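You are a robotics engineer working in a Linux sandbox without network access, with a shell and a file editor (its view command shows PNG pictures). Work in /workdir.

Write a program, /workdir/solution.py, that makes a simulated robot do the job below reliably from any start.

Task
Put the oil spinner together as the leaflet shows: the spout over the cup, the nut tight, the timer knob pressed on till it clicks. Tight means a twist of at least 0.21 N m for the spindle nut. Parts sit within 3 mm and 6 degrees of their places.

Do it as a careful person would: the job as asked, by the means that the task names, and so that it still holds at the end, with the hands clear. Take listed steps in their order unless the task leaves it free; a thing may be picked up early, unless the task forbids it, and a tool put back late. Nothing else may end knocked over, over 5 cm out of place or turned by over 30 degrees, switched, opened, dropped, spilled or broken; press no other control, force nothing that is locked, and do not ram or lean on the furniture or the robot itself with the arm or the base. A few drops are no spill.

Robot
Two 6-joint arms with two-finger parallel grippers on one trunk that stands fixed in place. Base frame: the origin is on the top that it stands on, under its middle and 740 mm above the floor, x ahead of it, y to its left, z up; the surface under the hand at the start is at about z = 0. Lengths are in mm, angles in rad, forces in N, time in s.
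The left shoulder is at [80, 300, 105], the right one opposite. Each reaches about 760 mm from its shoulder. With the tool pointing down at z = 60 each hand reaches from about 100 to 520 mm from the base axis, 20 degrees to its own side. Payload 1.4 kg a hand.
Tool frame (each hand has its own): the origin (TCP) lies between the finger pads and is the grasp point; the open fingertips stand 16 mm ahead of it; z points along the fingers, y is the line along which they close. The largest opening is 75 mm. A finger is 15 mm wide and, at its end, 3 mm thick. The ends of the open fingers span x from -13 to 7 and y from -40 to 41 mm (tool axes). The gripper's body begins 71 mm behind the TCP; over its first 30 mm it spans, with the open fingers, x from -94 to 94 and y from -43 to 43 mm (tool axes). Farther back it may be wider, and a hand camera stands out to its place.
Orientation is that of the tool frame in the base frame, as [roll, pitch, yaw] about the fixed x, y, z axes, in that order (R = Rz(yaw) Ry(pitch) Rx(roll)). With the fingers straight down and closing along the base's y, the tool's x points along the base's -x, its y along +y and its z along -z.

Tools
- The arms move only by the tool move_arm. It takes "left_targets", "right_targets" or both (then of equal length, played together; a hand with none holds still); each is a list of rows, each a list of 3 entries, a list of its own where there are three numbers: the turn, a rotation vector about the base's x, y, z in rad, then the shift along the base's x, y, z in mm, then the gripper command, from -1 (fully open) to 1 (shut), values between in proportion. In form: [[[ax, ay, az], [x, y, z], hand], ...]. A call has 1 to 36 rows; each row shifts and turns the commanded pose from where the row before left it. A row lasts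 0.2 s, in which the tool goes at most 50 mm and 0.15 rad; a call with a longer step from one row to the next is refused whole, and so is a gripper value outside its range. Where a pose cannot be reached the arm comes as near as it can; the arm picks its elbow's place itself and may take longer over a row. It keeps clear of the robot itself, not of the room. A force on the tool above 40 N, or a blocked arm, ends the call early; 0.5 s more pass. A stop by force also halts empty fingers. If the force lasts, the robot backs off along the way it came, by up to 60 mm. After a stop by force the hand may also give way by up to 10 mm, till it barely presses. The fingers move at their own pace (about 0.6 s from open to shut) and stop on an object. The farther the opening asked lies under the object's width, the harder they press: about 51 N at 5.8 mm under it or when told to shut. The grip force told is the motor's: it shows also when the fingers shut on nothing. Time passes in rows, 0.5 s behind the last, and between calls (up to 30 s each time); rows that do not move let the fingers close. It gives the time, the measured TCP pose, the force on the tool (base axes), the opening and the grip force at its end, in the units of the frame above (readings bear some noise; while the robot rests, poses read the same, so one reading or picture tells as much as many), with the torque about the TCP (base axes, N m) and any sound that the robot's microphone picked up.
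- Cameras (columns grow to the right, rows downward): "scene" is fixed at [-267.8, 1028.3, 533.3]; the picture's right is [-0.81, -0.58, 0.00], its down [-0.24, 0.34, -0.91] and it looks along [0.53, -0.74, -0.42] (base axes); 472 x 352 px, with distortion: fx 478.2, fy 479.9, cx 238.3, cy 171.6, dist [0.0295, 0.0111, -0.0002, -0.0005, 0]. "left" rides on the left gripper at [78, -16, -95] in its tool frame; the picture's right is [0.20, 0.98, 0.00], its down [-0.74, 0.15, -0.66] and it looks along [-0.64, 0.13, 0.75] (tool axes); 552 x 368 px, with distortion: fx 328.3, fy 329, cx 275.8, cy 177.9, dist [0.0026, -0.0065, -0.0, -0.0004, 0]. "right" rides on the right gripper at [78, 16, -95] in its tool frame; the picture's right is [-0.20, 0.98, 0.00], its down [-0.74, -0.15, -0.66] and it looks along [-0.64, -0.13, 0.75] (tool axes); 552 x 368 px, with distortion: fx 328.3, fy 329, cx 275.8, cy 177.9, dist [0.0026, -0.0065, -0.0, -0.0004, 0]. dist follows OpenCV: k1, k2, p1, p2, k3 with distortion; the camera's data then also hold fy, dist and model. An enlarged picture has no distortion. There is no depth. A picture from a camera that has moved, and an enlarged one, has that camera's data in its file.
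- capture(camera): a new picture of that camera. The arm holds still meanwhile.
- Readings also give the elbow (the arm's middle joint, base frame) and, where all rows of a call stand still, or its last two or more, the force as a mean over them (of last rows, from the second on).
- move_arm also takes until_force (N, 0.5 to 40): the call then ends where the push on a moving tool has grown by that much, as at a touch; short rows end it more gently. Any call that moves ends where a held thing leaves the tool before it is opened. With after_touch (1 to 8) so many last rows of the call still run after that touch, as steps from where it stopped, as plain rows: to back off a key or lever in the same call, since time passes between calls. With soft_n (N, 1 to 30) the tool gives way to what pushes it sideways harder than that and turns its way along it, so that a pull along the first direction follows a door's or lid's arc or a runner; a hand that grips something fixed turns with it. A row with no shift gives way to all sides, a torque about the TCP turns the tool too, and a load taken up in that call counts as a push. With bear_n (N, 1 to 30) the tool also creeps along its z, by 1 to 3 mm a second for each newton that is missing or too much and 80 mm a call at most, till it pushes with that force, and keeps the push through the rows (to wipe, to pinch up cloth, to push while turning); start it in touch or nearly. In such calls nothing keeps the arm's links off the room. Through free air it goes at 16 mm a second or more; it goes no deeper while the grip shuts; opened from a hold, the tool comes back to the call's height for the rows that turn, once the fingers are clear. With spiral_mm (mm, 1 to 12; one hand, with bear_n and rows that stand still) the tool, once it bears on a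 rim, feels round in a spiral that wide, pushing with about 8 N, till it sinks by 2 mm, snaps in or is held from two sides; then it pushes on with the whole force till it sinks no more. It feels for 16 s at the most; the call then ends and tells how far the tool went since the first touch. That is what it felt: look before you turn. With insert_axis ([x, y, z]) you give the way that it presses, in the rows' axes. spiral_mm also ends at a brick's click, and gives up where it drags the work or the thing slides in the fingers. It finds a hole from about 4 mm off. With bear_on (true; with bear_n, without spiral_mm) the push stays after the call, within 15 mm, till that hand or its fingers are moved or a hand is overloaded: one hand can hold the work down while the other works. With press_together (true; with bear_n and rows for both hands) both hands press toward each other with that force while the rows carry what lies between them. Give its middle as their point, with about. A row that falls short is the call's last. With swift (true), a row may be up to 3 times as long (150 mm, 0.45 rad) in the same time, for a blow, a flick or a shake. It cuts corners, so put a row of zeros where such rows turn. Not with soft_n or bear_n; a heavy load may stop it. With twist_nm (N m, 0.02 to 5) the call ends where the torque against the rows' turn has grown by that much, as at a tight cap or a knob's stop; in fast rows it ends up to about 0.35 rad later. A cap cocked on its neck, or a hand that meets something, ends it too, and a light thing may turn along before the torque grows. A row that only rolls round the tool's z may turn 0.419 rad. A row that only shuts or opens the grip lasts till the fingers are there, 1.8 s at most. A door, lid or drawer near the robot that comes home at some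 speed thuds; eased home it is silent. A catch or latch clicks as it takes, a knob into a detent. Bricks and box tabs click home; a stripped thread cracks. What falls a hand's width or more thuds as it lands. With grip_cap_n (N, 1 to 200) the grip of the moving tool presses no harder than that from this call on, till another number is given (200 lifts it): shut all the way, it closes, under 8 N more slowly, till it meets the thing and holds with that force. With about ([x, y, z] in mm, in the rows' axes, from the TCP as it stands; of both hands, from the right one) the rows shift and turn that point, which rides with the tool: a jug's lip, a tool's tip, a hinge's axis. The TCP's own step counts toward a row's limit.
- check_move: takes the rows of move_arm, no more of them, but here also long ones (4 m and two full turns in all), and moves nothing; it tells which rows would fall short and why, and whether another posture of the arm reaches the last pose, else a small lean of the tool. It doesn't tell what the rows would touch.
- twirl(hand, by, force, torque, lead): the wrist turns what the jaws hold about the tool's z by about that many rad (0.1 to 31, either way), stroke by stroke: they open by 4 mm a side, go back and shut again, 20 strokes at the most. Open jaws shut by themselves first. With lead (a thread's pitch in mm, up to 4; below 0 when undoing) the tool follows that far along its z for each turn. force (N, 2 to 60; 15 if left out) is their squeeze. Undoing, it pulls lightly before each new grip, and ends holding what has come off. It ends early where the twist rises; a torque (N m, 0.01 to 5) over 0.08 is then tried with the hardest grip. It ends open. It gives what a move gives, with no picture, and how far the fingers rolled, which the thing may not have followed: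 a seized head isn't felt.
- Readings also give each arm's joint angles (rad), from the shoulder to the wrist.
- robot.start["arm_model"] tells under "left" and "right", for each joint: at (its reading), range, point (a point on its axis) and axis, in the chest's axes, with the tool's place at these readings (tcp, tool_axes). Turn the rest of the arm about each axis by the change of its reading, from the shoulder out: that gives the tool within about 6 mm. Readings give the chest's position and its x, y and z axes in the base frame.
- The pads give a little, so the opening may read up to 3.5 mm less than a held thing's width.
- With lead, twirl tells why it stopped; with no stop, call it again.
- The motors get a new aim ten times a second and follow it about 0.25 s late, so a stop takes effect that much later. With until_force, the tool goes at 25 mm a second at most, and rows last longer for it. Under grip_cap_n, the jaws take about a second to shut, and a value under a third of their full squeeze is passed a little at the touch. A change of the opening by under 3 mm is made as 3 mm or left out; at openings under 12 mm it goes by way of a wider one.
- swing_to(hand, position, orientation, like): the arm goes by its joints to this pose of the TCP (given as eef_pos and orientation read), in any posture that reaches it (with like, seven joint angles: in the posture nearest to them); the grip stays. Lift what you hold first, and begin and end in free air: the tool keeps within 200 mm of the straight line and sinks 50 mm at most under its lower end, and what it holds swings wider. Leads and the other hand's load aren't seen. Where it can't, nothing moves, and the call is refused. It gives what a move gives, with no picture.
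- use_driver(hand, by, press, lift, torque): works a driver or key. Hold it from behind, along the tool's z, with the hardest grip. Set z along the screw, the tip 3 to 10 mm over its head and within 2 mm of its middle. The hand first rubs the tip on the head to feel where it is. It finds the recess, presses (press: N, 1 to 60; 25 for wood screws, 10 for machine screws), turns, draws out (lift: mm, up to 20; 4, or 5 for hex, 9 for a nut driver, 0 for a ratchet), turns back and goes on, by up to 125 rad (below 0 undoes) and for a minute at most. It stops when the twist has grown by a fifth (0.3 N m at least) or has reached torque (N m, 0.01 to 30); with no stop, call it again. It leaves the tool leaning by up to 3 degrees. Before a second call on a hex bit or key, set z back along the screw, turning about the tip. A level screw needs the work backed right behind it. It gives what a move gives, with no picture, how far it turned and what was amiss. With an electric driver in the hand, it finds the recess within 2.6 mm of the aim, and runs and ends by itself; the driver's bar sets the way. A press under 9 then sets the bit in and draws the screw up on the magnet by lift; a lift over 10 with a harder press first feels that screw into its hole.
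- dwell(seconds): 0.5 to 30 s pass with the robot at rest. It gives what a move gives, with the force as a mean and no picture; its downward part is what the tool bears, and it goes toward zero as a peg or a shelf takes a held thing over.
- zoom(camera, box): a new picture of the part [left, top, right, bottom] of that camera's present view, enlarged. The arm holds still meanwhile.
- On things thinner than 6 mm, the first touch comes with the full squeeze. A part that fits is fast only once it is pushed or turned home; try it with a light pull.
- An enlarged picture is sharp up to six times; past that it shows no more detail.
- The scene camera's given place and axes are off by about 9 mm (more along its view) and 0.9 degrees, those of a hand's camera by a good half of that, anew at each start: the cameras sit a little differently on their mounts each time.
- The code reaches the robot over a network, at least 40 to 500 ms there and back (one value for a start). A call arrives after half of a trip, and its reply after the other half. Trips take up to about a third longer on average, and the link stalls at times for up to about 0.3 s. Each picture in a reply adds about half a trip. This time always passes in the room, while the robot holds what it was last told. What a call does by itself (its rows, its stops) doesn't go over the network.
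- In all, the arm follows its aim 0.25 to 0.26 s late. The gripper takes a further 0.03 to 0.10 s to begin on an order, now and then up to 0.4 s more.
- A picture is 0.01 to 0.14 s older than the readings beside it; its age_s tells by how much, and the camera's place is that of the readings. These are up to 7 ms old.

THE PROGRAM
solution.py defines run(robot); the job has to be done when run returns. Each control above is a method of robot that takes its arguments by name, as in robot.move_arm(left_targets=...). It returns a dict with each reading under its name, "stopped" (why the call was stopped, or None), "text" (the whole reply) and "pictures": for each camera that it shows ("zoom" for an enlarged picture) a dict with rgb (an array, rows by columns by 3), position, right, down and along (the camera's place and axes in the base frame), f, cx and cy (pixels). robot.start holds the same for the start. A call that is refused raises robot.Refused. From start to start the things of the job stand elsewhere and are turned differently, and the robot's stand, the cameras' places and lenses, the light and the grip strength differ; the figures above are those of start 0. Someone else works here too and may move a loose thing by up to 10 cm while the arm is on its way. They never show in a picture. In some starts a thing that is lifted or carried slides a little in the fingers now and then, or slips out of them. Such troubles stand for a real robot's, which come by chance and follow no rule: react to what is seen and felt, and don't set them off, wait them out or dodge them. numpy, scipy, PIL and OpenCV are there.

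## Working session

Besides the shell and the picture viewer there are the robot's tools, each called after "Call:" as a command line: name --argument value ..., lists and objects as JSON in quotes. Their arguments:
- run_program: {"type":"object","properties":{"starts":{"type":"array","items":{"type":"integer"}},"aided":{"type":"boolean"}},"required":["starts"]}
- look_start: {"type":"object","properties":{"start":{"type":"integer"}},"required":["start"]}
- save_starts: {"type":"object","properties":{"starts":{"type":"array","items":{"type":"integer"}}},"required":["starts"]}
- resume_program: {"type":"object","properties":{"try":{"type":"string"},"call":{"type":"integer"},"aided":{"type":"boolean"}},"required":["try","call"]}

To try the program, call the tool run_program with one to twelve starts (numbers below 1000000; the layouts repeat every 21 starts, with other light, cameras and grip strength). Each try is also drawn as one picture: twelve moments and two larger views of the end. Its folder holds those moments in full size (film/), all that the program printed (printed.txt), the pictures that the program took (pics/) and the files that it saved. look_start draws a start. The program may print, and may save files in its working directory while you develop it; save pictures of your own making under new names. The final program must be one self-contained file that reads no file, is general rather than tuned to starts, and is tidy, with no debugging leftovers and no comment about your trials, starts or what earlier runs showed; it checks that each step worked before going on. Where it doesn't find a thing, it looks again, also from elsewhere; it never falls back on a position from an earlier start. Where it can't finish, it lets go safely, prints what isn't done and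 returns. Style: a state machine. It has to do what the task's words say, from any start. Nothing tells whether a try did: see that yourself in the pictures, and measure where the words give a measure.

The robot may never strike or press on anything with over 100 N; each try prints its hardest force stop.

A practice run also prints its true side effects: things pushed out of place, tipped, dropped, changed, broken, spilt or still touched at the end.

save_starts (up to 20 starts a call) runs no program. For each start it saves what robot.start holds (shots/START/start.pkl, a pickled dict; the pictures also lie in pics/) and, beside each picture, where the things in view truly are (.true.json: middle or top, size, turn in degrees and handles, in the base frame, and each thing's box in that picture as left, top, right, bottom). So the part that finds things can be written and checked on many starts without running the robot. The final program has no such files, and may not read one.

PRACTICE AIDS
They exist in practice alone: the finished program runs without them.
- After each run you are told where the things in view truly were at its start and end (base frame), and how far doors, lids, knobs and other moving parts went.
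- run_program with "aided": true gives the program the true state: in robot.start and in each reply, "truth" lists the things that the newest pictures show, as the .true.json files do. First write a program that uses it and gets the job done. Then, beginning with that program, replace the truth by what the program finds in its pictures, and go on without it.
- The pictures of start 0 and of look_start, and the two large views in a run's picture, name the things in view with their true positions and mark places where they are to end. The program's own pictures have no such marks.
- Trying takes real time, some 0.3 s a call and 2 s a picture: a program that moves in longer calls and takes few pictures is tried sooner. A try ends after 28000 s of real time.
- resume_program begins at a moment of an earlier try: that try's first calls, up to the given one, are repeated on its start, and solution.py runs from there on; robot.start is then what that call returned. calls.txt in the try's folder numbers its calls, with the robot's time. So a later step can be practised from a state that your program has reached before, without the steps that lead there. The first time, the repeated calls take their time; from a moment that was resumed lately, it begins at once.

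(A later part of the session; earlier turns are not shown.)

```bash
cd /workdir; cat mk.sh; wc -l dev/*.py; cat dev/a_core.py dev/b_shapes.py
```

```text
#!/bin/bash
cd /workdir/dev; cat a_core.py b_shapes.py b_vision.py c_world.py d_motion.py e_eyes.py e_plan.py f_task.py z_dev.py "$@" > /workdir/solution.py; python3 -m py_compile /workdir/solution.py
    36 dev/a1.py
    38 dev/a2.py
    38 dev/a3.py
    69 dev/a4.py
    29 dev/a5.py
    18 dev/a6.py
   161 dev/a_core.py
   139 dev/b_shapes.py
   264 dev/b_vision.py
   247 dev/c_world.py
   238 dev/d_motion.py
    23 dev/e1.py
    15 dev/e2.py
    53 dev/e3.py
   332 dev/e_eyes.py
   177 dev/e_plan.py
    10 dev/ed.py
   375 dev/f_task.py
    42 dev/kin.py
    20 dev/off.py
    25 dev/offl.py
    11 dev/sh0.py
     4 dev/t1.py
    17 dev/t10.py
    26 dev/t11.py
    49 dev/t12.py
     9 dev/t13.py
    12 dev/t14.py
    16 dev/t15.py
    17 dev/t16.py
     8 dev/t17.py
    10 dev/t18.py
    17 dev/t19.py
    10 dev/t2.py
    19 dev/t20.py
    22 dev/t3.py
     9 dev/t4.py
    13 dev/t5.py
    13 dev/t6.py
    16 dev/t7.py
    15 dev/t8.py
    19 dev/t9.py
    11 dev/vis.py
     1 dev/x.py
    19 dev/x1.py
    21 dev/xh.py
    97 dev/z_dev.py
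  2830 total
"""Assembles the oil spinner: cup, drum, seal, hub, basket, nut, lid, timer knob.

The hand cameras fit shape models to edges. One Kalman filter holds the places of
the parts together with the arms' joint and camera errors, so that every picture
also calibrates the arm that took it. Lengths are in mm, angles in rad.
"""
from dataclasses import dataclass, field

import cv2
import numpy as np
from scipy.ndimage import gaussian_filter1d, maximum_filter, maximum_filter1d
from scipy.spatial import ConvexHull
from scipy.spatial.transform import Rotation

PI = np.pi
DEG = PI / 180
UP = np.array([0.0, 0.0, 1.0])
HANDS = ("left", "right")
SIDE = {"left": 1, "right": -1}
OTHER = {"left": "right", "right": "left"}


# ---------------------------------------------------------------- geometry

def turn(axis, angle):
    """Rotation(s) about the x (0), y (1) or z (2) axis."""
    angle = np.asarray(angle, float)
    i, j = (axis + 1) % 3, (axis + 2) % 3
    rot = np.zeros(angle.shape + (3, 3))
    rot[..., axis, axis] = 1
    rot[..., i, i] = rot[..., j, j] = np.cos(angle)
    rot[..., j, i] = np.sin(angle)
    rot[..., i, j] = -rot[..., j, i]
    return rot


def frame(position=(0, 0, 0), rot=np.eye(3)):
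    position, rot = np.asarray(position, float), np.asarray(rot, float)
    pose = np.zeros(np.broadcast_shapes(position.shape[:-1], rot.shape[:-2]) + (4, 4))
    pose[..., :3, :3], pose[..., :3, 3], pose[..., 3, 3] = rot, position, 1
    return pose


def inverse(pose):
    return np.linalg.inv(pose)


def apply(pose, points):
    """Points (n, 3) carried by one pose, or by each of many."""
    return np.asarray(points, float) @ np.swapaxes(pose[..., :3, :3], -1, -2) + pose[..., None, :3, 3]


def from_twist(twist):
    return frame(twist[..., :3], Rotation.from_rotvec(twist[..., 3:]).as_matrix())


def to_twist(pose):
    return np.concatenate([pose[..., :3, 3], Rotation.from_matrix(pose[..., :3, :3]).as_rotvec()], -1)


def shifted(pose, shift):
    return frame(pose[..., :3, 3] + shift, pose[..., :3, :3])


def turned_about(pose, point, angle):
    """The pose turned about the vertical through a point."""
    rot = turn(2, angle)
    return frame(point - rot @ point, rot) @ pose


def wrap(angle):
    return (angle + PI) % (2 * PI) - PI


def yaw_of(pose):
    return np.arctan2(pose[1, 0], pose[0, 0])


def tilt_of(pose):
    return np.arccos(np.clip(pose[2, 2], -1, 1))


def spread(shift, angle):
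    return np.concatenate([np.broadcast_to(shift, 3), np.broadcast_to(angle, 3) * DEG])


# ---------------------------------------------------------------- the arms

TOOL_DOWN = np.diag([-1.0, 1.0, -1.0])
UPPER_ARM = 264.0
FOREARM = np.array([245.0, 0.0, 60.0])
WRIST = 74.0
WRIST_TO_TCP = np.array([44.0, 0.0, 166.25])
JOINT_LOW = np.array([-2.5, -1.536, 0.42, -1.536, -1.35, -2.059])
JOINT_HIGH = np.array([2.5, 2.059, 3.0, 1.536, 1.35, 2.059])
FULL_GAP = 75.0


def root(hand):
    return np.array([60.0, 300.0 * SIDE[hand], 105.0])


def attitude(heading, lean):
    """Tool axes with level jaws, the fingers leaning from the vertical towards the heading."""
    return turn(2, heading) @ turn(1, -np.asarray(lean)) @ TOOL_DOWN


def chain(hand, q):
    """The tool's pose and the arm's joints (shoulder, elbow, wrist, wrist middle)."""
    q = np.moveaxis(np.asarray(q, float), -1, 0)
    plane = turn(2, q[0])
    shoulder = root(hand) + 20 * plane[..., 0]
    elbow = shoulder + UPPER_ARM * (plane @ turn(1, q[1]))[..., 2]
    wrist = elbow + plane @ turn(1, q[1] + q[2] - PI / 2) @ FOREARM
    rot = plane @ turn(1, q[1] + q[2] + q[3] - PI)
    middle = wrist - WRIST * rot[..., 2]
    rot = rot @ turn(0, q[4]) @ turn(2, q[5]) @ TOOL_DOWN
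    return frame(middle + rot @ WRIST_TO_TCP, rot), (shoulder, elbow, wrist, middle)


def forward(hand, q):
    return chain(hand, q)[0]


def solve(hand, pose):
    """Joint angles for tool pose(s), elbow up; a pose out of reach gives a stretched arm."""
    rot = pose[..., :3, :3]
    middle = pose[..., :3, 3] - rot @ WRIST_TO_TCP - root(hand)
    swing = np.arctan2(middle[..., 1], middle[..., 0])
    m = turn(2, -swing) @ rot @ TOOL_DOWN
    pitch = np.arctan2(m[..., 0, 2], m[..., 2, 2])
    out = np.hypot(middle[..., 0], middle[..., 1]) - 20 + WRIST * np.sin(pitch)
    up = middle[..., 2] + WRIST * np.cos(pitch)
    span, fore = np.hypot(out, up), np.linalg.norm(FOREARM)
    corner = np.arccos(np.clip((UPPER_ARM ** 2 + span ** 2 - fore ** 2) / (2 * UPPER_ARM * span), -1, 1))
    lift = PI / 2 - np.arctan2(up, out) - corner
    slope = np.arctan2(up - UPPER_ARM * np.cos(lift), out - UPPER_ARM * np.sin(lift))
    bend = np.arctan2(FOREARM[2], FOREARM[0]) - slope + PI / 2 - lift
    bend = np.where(span < UPPER_ARM + fore, bend, 0.0)
    return np.stack([swing, lift, bend, wrap(pitch + PI - lift - bend),
                     np.arcsin(np.clip(-m[..., 1, 2], -1, 1)), np.arctan2(m[..., 1, 0], m[..., 1, 1])], -1)


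def joint_room(q):
    return np.minimum(q - JOINT_LOW, JOINT_HIGH - q).min(-1)


def gravity_torques(hand, q, load):
    """Rough torques (N m) that the arm's weight and a load (kg, place in the tool) put on the joints."""
    tool, (shoulder, elbow, wrist, middle) = chain(hand, q)
    masses = [(1.4, (shoulder + elbow) / 2, 1), (1.0, (elbow + wrist) / 2, 2), (0.8, middle, 3),
              (0.7, apply(tool, [[-40, 0, -90]])[..., 0, :], 5), (load[0], apply(tool, [load[1]])[..., 0, :], 5)]
    plane = turn(2, q[..., 0])
    side_axis = (plane @ turn(1, q[..., 1:4].sum(-1) - PI))[..., 0]
    joints = [(shoulder, plane[..., 1]), (elbow, plane[..., 1]), (wrist, plane[..., 1]),
              (middle, side_axis), (middle, -tool[..., :3, 2])]
    torques = np.zeros(q.shape)
    for index, (point, axis) in enumerate(joints, 1):
        arm = sum(mass * (place - point) for mass, place, last in masses if last >= index)
        torques[..., index] = 0.00981 * (arm[..., 0] * axis[..., 1] - arm[..., 1] * axis[..., 0])
    return torques


# ---------------------------------------------------------------- shapes

HOVER = 9.0


@dataclass
class Piece:
    """A convex piece whose outline, between two heights, shows as an edge."""
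    points: np.ndarray
    colour: str = ""
    samples: int = 48
    slack: float = 0.25
    heights: tuple = (-np.inf, np.inf)


@dataclass
class Shape:
    """A part: its edges, its bulk as upright cylinders (x, y, radius, low, high, wall) and its grip."""
    pieces: list
    solids: list
    radius: float
    height: float
    colour: str = ""
    mass: float = 0.02
    grip_height: float = 0.0
    grip_width: float = 0.0
    squeeze: float = 25.0
    lean: float = 25.0
    seat: tuple = (0, 0, 0)
    entry: float = 0.0
    fall: float = 0.0
    skin: np.ndarray = field(init=False)
    opaque: list = None

    def __post_init__(self):
        self.opaque = self.opaque or self.solids
        self.hover = self.entry - self.seat[2] + HOVER
        self.footprint = max(radius for x, y, radius, *_ in self.solids if x == y == 0)
        self.skin = np.vstack([lathe((radius, low), (radius, (low + high) / 2), (radius, high), at=(x, y),
                                     steps=int(6 + radius / 4)) for x, y, radius, low, high, _ in self.solids])


def lathe(*profile, at=(0, 0), steps=64):
    angles = np.linspace(0, 2 * PI, steps, endpoint=False)
    return np.vstack([np.column_stack([at[0] + r * np.cos(angles), at[1] + r * np.sin(angles), np.full(steps, z)])
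                      for r, z in profile])


def fillet(radius, height, size):
    return [(radius - size + size * np.cos(a), height - size + size * np.sin(a)) for a in np.linspace(0, PI / 2, 5)]


def block(xs, ys, zs):
    return np.array([[x, y, z] for x in xs for y in ys for z in zs], float)


def washer(radius, height, bevel, colour):
    body = lathe((radius - bevel, 0), (radius, bevel), (radius, height - bevel), (radius - bevel, height))
    return [Piece(body, colour, 70), Piece(lathe((6.9, height)), "", 16)]


BOARD = 8.0
SPINDLE_TOP = 222.0
TIMER_X = 116.8
RING_X = -130.8
TIMER_BOX = np.vstack([lathe((3.3, 6), *fillet(3.3, 55.1, 3.3), at=(x, y), steps=16)
                       for x in (73, 142) for y in (-26.8, 26.8)])
SPOUT = np.vstack([lathe((5.8, 0), steps=20)[:, ::-1] + end for end in ([88.7, 0, 18.1], [127.5, 0, 15.6])])
LID_KNOB = [(0, 0, 15.6, 46.8, 60, 0), (0, 0, 11.8, 34, 46.8, 0)]
SHAPES = {
    "base": Shape(
        [Piece(lathe((90.5, 6), *fillet(90.5, 83.2, 8.8), (15, 86.1)), "blue", 90, 0.4),
         Piece(TIMER_BOX, "blue", 50, 0.4),
         Piece(lathe((4.5, 106), (4.5, 204), steps=24), "", 50, 0.25, (108, 202)),
         Piece(lathe((3.8, 204), (3.8, 220), (2.8, SPINDLE_TOP), steps=24), "", 24, 0.25, (206, np.inf)),
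         Piece(lathe((15.7, 86), (15.7, 103), (12.7, 106)), "", 20, 0.4),
         Piece(lathe((3, 55), (3, 67.5), (2, 69), at=(TIMER_X, 0), steps=24), "", 14, 0.25, (56, np.inf))]
        + [Piece(block((-96.3, -92.1), (y - 2.5, y + 2.5), (70, 108.9)), "black", 14, 0.4, (84, np.inf))
           for y in (-10.3, 10.3)],
        [(0, 0, 90.5, 6, 84, 0), (0, 0, 15.7, 84, 106, 0), (0, 0, 4.5, 106, SPINDLE_TOP, 0),
         (TIMER_X, 0, 3, 55, 69, 0), (RING_X, 0, 32, 0, 13, 3), (-94, -10, 3.2, 70, 109, 0), (-94, 10, 3.2, 70, 109, 0)]
        + [(x, y, 17, 0, 55, 0) for x in (95, 113, 131) for y in (-15, 15)]
        + [(x, 0, radius, 0, 5, 0) for x, radius in ((-120, 58), (0, 105), (105, 55))],
        90.5, 80, "blue"),
    "cup": Shape(
        [Piece(lathe((25.4, 0), (26.4, 1), (28, 56)), "yellow", 70), Piece(lathe((26.4, 56)), "", 40)],
        [(0, 0, 27.2, 0, 56, 2)], 28, 56, "yellow",
        grip_height=42, grip_width=55, squeeze=9, seat=(RING_X, 0, 6), entry=13),
    "drum": Shape(
        [Piece(lathe((90, 126.5), (89, 128)), "", 80, 0.3), Piece(lathe((86, 127)), "", 80, 0.3),
         Piece(lathe((86.7, 0), (88.7, 2), (88.7, 120)), "", 70, 0.4, (-1, 118)), Piece(SPOUT, "", 30, 0.3),
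         Piece(lathe((20.1, 19)), "", 16, 0.5)],
        [(0, 0, 89, 0, 128, 3), (0, 0, 87, 0, 2, 0), (0, 0, 20, 0, 19, 4)]
        + [(x, 0, 6, 11, 23, 0) for x in (98, 110, 122)],
        88, 128, "steel", mass=0.45, grip_height=108, grip_width=3, squeeze=200, lean=52,
        seat=(0, 0, 86), entry=SPINDLE_TOP),
    "seal": Shape(washer(22, 12, 1.5, "red"), [(0, 0, 22, 0, 12, 0)], 21, 12, "red",
                  grip_height=10.5, grip_width=44, squeeze=14, seat=(0, 0, 106), entry=SPINDLE_TOP, fall=55),
    "hub": Shape(washer(27, 16, 0.8, "brass"), [(0, 0, 27, 0, 16, 0)], 26.5, 16, "brass", mass=0.2,
                 grip_height=11.5, grip_width=54, squeeze=30, seat=(0, 0, 118), entry=SPINDLE_TOP, fall=45),
    "basket": Shape(
        [Piece(lathe((75, 68.5), (74, 70)), "", 80, 0.3), Piece(lathe((72.4, 69)), "", 80, 0.3),
         Piece(lathe((10.7, 3), (10.7, 70)), "", 40, 0.3, (10, np.inf)), Piece(lathe((5.6, 69)), "black", 14, 0.4),
         Piece(lathe((74.4, 0), (74.4, 66)), "", 40, 0.8, (4, 64))],
        [(0, 0, 75, 0, 70, 2.5), (0, 0, 73, 0, 2, 0), (0, 0, 10.7, 0, 70, 0)], 73.7, 70, "steel", mass=0.2,
        grip_height=54, grip_width=21.4, squeeze=35, seat=(0, 0, 134), entry=SPINDLE_TOP),
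    "nut": Shape(
        [Piece(lathe((15.8, 10.3), (15.8, 23), (15, 24)), "black", 60),
         Piece(lathe((7.6, 0), (7.6, 10.3)), "black", 24), Piece(lathe((5, 24)), "", 12)],
        [(0, 0, 16, 10.3, 24, 0), (0, 0, 7.6, 0, 10.3, 0)], 15.5, 24, "black",
        grip_height=19, grip_width=32, squeeze=22, lean=32, seat=(0, 0, 204), entry=SPINDLE_TOP),
    "lid": Shape(
        [Piece(lathe((14.6, 46.8), (15.6, 47.8), *fillet(15.6, 60, 2)), "black", 44),
         Piece(lathe((11.8, 34), (11.8, 46.8)), "black", 16, 0.4), Piece(lathe((92, 7.3), (92, 9.3)), "", 100, 0.4)],
        LID_KNOB + [(0, 0, 92, 7, 11, 0), (0, 0, 84.5, 0, 16, 0),
         (0, 0, 68, 16, 26, 0), (0, 0, 42, 26, 35, 0)], 15, 60, "black", mass=0.12,
        grip_height=55, grip_width=31, squeeze=30, lean=35, seat=(0, 0, 207), entry=224, opaque=LID_KNOB),
    "knob": Shape(
        [Piece(lathe((15, 0), (15, 11.2), *fillet(13.9, 21, 3.3)), "white", 60),
         Piece(lathe((12.9, 20)), "white", 30, 0.7)], [(0, 0, 15, 0, 21, 0)],
        13.5, 21, "white", grip_height=15, grip_width=30, squeeze=200, lean=0, seat=(TIMER_X, 0, 56), entry=69),
}
ORDER = ("cup", "drum", "seal", "hub", "basket", "nut", "lid", "knob")

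# A finger, from its inner face outwards: height along the tool, reach along -x, thickness.
FINGER_LEVELS = [(16, -6, 3.5), (7, -14, 5), (-4, -25, 7.5), (-15, -38, 12), (-27, -54, 17), (-36, -72, 22),
                 (-43, -96, 27), (-57, -96, 28), (-70, -94, 22)]
FINGER = np.vstack([block(np.linspace(6.5, reach, int((6.5 - reach) / 11) + 2), (1, thickness), [z])
                    for z, reach, thickness in FINGER_LEVELS])
FINGER_PLANES = np.unique(ConvexHull(FINGER).equations.round(5), axis=0)
HOUSING = block(np.linspace(-94, 6, 7), np.linspace(-43, 43, 6), (-71, -88))
HOUSING_PLANES = np.unique(ConvexHull(np.vstack([HOUSING, block((-75, -13), (-31, 31), [-200])])).equations.round(5),
                           axis=0)
TIP = np.vstack([block((5.4, -5.3), (1.1, 2.7), [16]), block((6.4, -6.3), (1.1, 3.7), [15]),
                 block((6.5, -23.1), (1.1, 7), [-4])])
FINGERTIPS = [Piece((TIP + [0, FULL_GAP / 2, 0]) * [1, side, 1], "black", 50, 0.2, (-2, np.inf)) for side in (1, -1)]
PAD = np.array([0.0, 0.0, 10.0])
```

```bash
cd /workdir; cat dev/b_vision.py
```

```text
# ---------------------------------------------------------------- pictures

def ramp(value, low, high):
    return np.clip((value - low) / (high - low), 0, 1)


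def colour_match(rgb, colour):
    """How well colours (..., 3; 0 to 1) fit a named colour, from 0 to 1."""
    r, g, b = np.moveaxis(rgb, -1, 0)
    top = rgb.max(-1) + 0.02
    saturation = (top - 0.02 - rgb.min(-1)) / top
    if colour == "blue":
        return ramp((b - r) / top, 0.22, 0.42) * ramp((b - g) / top, -0.08, 0.04)
    if colour == "red":
        return ramp((r - g) / top, 0.3, 0.48) * ramp((g - b) / top, 0.3, 0.2)
    if colour == "yellow":
        return ramp((g - b) / top, 0.42, 0.6) * ramp(r / top, 0.6, 0.8)
    if colour == "brass":
        return ramp(saturation, 0.4, 0.75) * ramp((g - b) / top, 0.2, 0.35)
    if colour == "white":
        return ramp(saturation, 0.4, 0.22) * ramp(top, 0.25, 0.9)
    if colour == "black":
        return ramp(top, 0.48, 0.2) * ramp(saturation * top, 0.16, 0.08)
    return ramp(saturation * top, 0.3, 0.12)


class Picture:
    """An undistorted picture, with what is needed to project into it."""

    def __init__(self, hand, shot):
        self.hand = hand
        self.focal = np.array([shot["f"], shot.get("fy", shot["f"])])
        self.centre = np.array([shot["cx"], shot["cy"]])
        rgb = np.ascontiguousarray(shot["rgb"])
        if np.any(shot.get("dist", 0)):
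            matrix = np.array([[self.focal[0], 0, shot["cx"]], [0, self.focal[1], shot["cy"]], [0, 0, 1]])
            maps = cv2.initUndistortRectifyMap(matrix, np.asarray(shot["dist"], float), None, matrix,
                                               rgb.shape[1::-1], cv2.CV_32FC1)
            rgb = cv2.remap(rgb, *maps, cv2.INTER_LINEAR, borderMode=cv2.BORDER_REPLICATE)
        self.rgb = rgb.astype(np.float32) / 255
        self.size = np.array(rgb.shape[1::-1])

    def project(self, points):
        return points[..., :2] / np.maximum(points[..., 2:], 1.0) * self.focal + self.centre

    def contains(self, pixels, border=3):
        return ((pixels >= border) & (pixels <= self.size - 1 - border)).all(-1)

    def sample(self, pixels, image=None):
        pixels = pixels.astype(np.float32)
        return cv2.remap(self.rgb if image is None else image, pixels[..., 0], pixels[..., 1], cv2.INTER_LINEAR,
                         borderMode=cv2.BORDER_REPLICATE)


def outline(picture, pose, piece):
    """Points on a convex piece's outline as a camera sees it, with their outward normals."""
    seen = apply(pose, piece.points)
    points, seen = piece.points[seen[:, 2] > 12], seen[seen[:, 2] > 12]
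    if len(points) < 3:
        return np.zeros((0, 3)), np.zeros((0, 2))
    pixels = picture.project(seen)
    first = cv2.convexHull(pixels.astype(np.float32), returnPoints=False).ravel()
    second = np.roll(first, -1)
    edges = pixels[second] - pixels[first]
    lengths = np.linalg.norm(edges, axis=1) + 1e-9
    ends = np.cumsum(lengths)
    count = int(np.clip(ends[-1] / 4, 8, max(piece.samples, piece.samples * ends[-1] / 1200)))
    along = (np.arange(min(count, 600)) + 0.5) * ends[-1] / min(count, 600)
    edge = np.searchsorted(ends, along)
    share = 1 - (ends[edge] - along) / lengths[edge]
    near, far = seen[first[edge], 2], seen[second[edge], 2]
    share = share * near / (share * near + (1 - share) * far)
    result = points[first[edge]] + share[:, None] * (points[second[edge]] - points[first[edge]])
    normals = edges[edge][:, ::-1] * [1, -1] / lengths[edge, None]
    keep = (result[:, 2] >= piece.heights[0]) & (result[:, 2] <= piece.heights[1])
    return result[keep], normals[keep]


def behind_solids(eye, points, solids):
    """Which points an upright cylinder hides from the eye (all in the cylinders' frame)."""
    ray = points - eye
    hidden = np.zeros(ray.shape[:-1], bool)
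    ray = ray * (1 - 1.5 / np.linalg.norm(ray, axis=-1, keepdims=True))
    flat = (ray[..., :2] ** 2).sum(-1) + 1e-9
    rise = np.where(abs(ray[..., 2]) < 1e-6, 1e-6, ray[..., 2])
    for x, y, radius, low, high, wall in solids:
        start = eye[..., :2] - [x, y]
        closest = -(ray[..., :2] * start).sum(-1) / flat
        square = closest ** 2 - ((start ** 2).sum(-1) - (radius - 1.2) ** 2) / flat
        half = np.sqrt(np.maximum(square, 0))
        levels = (low + 0.8 - eye[..., 2]) / rise, (high - 0.8 - eye[..., 2]) / rise
        enter, leave = np.maximum(np.minimum(*levels), 0), np.minimum(np.maximum(*levels), 1)
        if wall:
            hit = ((enter < closest - half) & (closest - half < leave)
                   | (enter < closest + half) & (closest + half < leave))
        else:
            hit = np.maximum(enter, closest - half) < np.minimum(leave, closest + half)
        hidden |= hit & (square > 0)
    return hidden


def behind_hull(eye, points, planes, margin):
    """Which points a convex body, grown by a margin, hides from the eye."""
    start = eye @ planes[:, :3].T + planes[:, 3] - margin
    slope = (points - eye) @ planes[:, :3].T
    crossing = -start / np.where(abs(slope) < 1e-9, 1e-9, slope)
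    enter = np.where(slope < 0, crossing, 0).max(-1)
    leave = np.where(slope >= 0, crossing, 1).min(-1)
    return enter < np.minimum(leave, 1)


def behind_spheres(eye, points, centres, radii):
    """Which points the spheres hide from the eye; those right beside the eye do not count."""
    ray, away = (points - eye)[..., None, :], centres - eye[..., None, :]
    share = np.clip((ray * away).sum(-1) / (ray * ray).sum(-1), 0, 1)
    near = np.linalg.norm(away - share[..., None] * ray, axis=-1) < radii
    return (near & (np.linalg.norm(away, axis=-1) > radii + 60)).any(-1)


def behind_gripper(eye, points, gap, margin):
    """Which points the gripper hides from the eye (all in the tool's frame)."""
    hidden = behind_hull(eye, points, HOUSING_PLANES, margin)
    for side in (1, -1):
        mirror, offset = np.array([1, side, 1]), np.array([0, gap / 2, 0])
        hidden |= behind_hull(eye * mirror - offset, points * mirror - offset, FINGER_PLANES, margin)
    return hidden


class Lines:
    """Short search lines across a model's outlines, and how much each place on them looks like the edge."""

    def __init__(self, picture, pose, pieces, visible, covariance, longest):
        parts = [outline(picture, pose, piece) for piece in pieces]
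        which = np.concatenate([np.full(len(part[0]), i) for i, part in enumerate(parts)])
        points, normals = (np.concatenate([part[k] for part in parts]) for k in (0, 1))
        seen = apply(pose, points)
        pixels = picture.project(seen)
        keep = picture.contains(pixels) & visible(points, pose)
        self.points, self.which, self.normals, self.pixels, seen = (
            a[keep] for a in (points, which, normals, pixels, seen))
        self.count = len(self.points)
        if self.count < 8:
            return
        self.scale = picture.focal[0] / seen[:, 2]
        across = np.column_stack([self.normals * picture.focal / seen[:, 2:], np.zeros(self.count)])
        across[:, 2] = -(across[:, :2] * seen[:, :2]).sum(1) / seen[:, 2]
        across = across @ pose[:3, :3]
        self.jacobian = np.hstack([across, np.cross(self.points, across)])
        self.noise = np.hypot(0.6, self.scale * np.array([piece.slack for piece in pieces])[self.which])
        doubt = np.sqrt(np.einsum("ni,ij,nj->n", self.jacobian, covariance, self.jacobian))
        self.reach = int(np.clip(3.2 * doubt.max() + 6, 8, longest))
        self.offsets = np.arange(-self.reach, self.reach + 1.0)
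        self.strength = self._edges(picture, pieces)

    def _edges(self, picture, pieces):
        grid = self.pixels[:, None] + self.offsets[:, None] * self.normals[:, None]
        tangent = self.normals[:, None, ::-1] * [1, -1]
        steps = np.arange(-3, 4.0)
        stack = np.stack([picture.sample(grid + step * tangent) for step in steps])
        colours = stack.mean(0)
        self.slope = np.linalg.norm(gaussian_filter1d(np.sqrt(colours + 0.01), 1.0, axis=1, order=1), axis=2)
        lengthwise = np.linalg.norm(np.sqrt(stack[4:].mean(0) + 0.01) - np.sqrt(stack[:3].mean(0) + 0.01), axis=2) / 4
        slope = np.maximum(self.slope - 0.7 * maximum_filter1d(lengthwise, 3, axis=1), 0)
        strength = slope ** 2 / (slope ** 2 + 0.009 ** 2) * (0.7 + 0.3 * ramp(slope, 0.01, 0.05))
        for index, piece in enumerate(pieces):
            rows = self.which == index
            if piece.colour and rows.any():
                match = np.pad(gaussian_filter1d(colour_match(colours[rows], piece.colour), 0.8, axis=1),
                               ((0, 0), (3, 3)), "edge")
                inner, outer = match[:, :-6], match[:, 6:]
                strength[rows] *= 0.08 + 0.92 * ramp(inner, 0.1, 0.5) * ramp(inner - outer, -0.25, 0.3)
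        peaks = (self.slope >= maximum_filter1d(self.slope, 3, axis=1)) & picture.contains(grid, 2)
        peaks[:, [0, -1]] = False
        return strength * peaks

    def support(self):
        """Each line's support for the edge lying at each offset."""
        gaps = self.offsets[:, None] - self.offsets
        width = np.median(self.noise) * 1.5
        near = min(int(3 * width) + 1, self.reach)
        padded = np.pad(self.strength, ((0, 0), (near, near)))
        return np.max([padded[:, near + k:near + k + len(gaps)] * np.exp(-0.5 * (k / width) ** 2)
                       for k in range(-near, near + 1)], axis=0)

    def consensus(self, mean, covariance, rng, tries=500):
        """The twist that most lines agree with, from random chains of edge choices."""
        twists, covariances = np.tile(mean, (tries, 1)), np.tile(covariance, (tries, 1, 1))
        weights = self.strength.max(1) + 0.02
        for line in rng.choice(self.count, (14, tries), p=weights / weights.sum()):
            row = self.jacobian[line]
            gain = np.einsum("tij,tj->ti", covariances, row)
            variance = (gain * row).sum(1) + 2 * self.noise[line] ** 2
            misses = self.offsets - (row * twists).sum(1)[:, None]
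            odds = np.cumsum(self.strength[line] ** 2 * np.exp(-0.5 * misses ** 2 / variance[:, None]), axis=1)
            draw = rng.random(tries) * (odds[:, -1] + 0.04)
            pick = np.minimum((odds < draw[:, None]).sum(1), len(self.offsets) - 1)
            step = gain * ((draw < odds[:, -1]) / variance)[:, None]
            twists += step * misses[np.arange(tries), pick][:, None]
            covariances -= step[:, :, None] * gain[:, None]
        support, precision = self.support(), np.linalg.inv(covariance)

        def worth(candidates):
            index = np.clip(np.rint(candidates @ self.jacobian.T).astype(int) + self.reach, 0, 2 * self.reach)
            away = candidates - mean
            return (support[np.arange(self.count), index].sum(1) * min(1.0, 80 / self.count)
                    - 0.35 * np.einsum("ti,ij,tj->t", away, precision, away))

        best = twists[np.argsort(-worth(twists))[:8]]
        best = np.array([self.refine(twist, mean, precision, (3, 2, 1.5))[0] for twist in best])
        return best[np.argmax(worth(best))]

    def refine(self, twist, mean, precision, widths):
        """Weighted least squares on the nearest edges: the twist, its equations and each line's weight."""
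        rows = np.arange(self.count)
        dilution = max(1.0, self.count / 24)
        for width in widths:
            misses = (self.offsets - (self.jacobian @ twist)[:, None]) / (width * self.noise[:, None])
            odds = self.strength * np.exp(-0.5 * misses ** 2)
            pick = np.clip(odds.argmax(1), 1, len(self.offsets) - 2)
            weight = odds[rows, pick]
            before, at, after = (self.slope[rows, pick + k] for k in (-1, 0, 1))
            found = self.offsets[pick] + np.clip((after - before) / (2 * (2 * at - before - after) + 1e-9), -0.5, 0.5)
            weighted = self.jacobian.T * weight / self.noise ** 2 / dilution
            information, vector = weighted @ self.jacobian, weighted @ found
            twist = np.linalg.solve(information + precision, vector + precision @ mean)
        return twist, information, vector, weight


@dataclass
class Fit:
    """A model's pose in a camera, and the equations that the edges give for a twist of that pose."""
    pose: np.ndarray
    information: np.ndarray
    vector: np.ndarray
    quality: float
    surprise: float
    lines: Lines
    weight: np.ndarray

    def share(self, index):
        rows = self.lines.which == index
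        return self.weight[rows].sum() / max(rows.sum(), 6)


def fit_model(picture, guess, covariance, pieces, visible, rng):
    """Fits a model to the picture's edges near a guessed pose; None where too little of it is in view."""
    pose, precision = guess, np.linalg.inv(covariance)
    for longest in (110, 30, 10, 8):
        mean = to_twist(inverse(pose) @ guess)
        lines = Lines(picture, pose, pieces, visible, covariance, longest)
        if lines.count < 8:
            return None
        if longest == 110:
            twist = lines.consensus(mean, covariance, rng)
        elif longest == 30:
            local = np.linalg.inv(precision + lines.jacobian.T @ lines.jacobian / lines.count / 4)
            twist = lines.consensus(local @ precision @ mean, local, rng, 200)
        else:
            twist, information, vector, weight = lines.refine(np.zeros(6), mean, precision, (2.5, 2, 2))
        pose = pose @ from_twist(twist)
    away = twist - mean
    return Fit(pose, information, vector - information @ twist, weight.mean(), away @ precision @ away, lines, weight)
```

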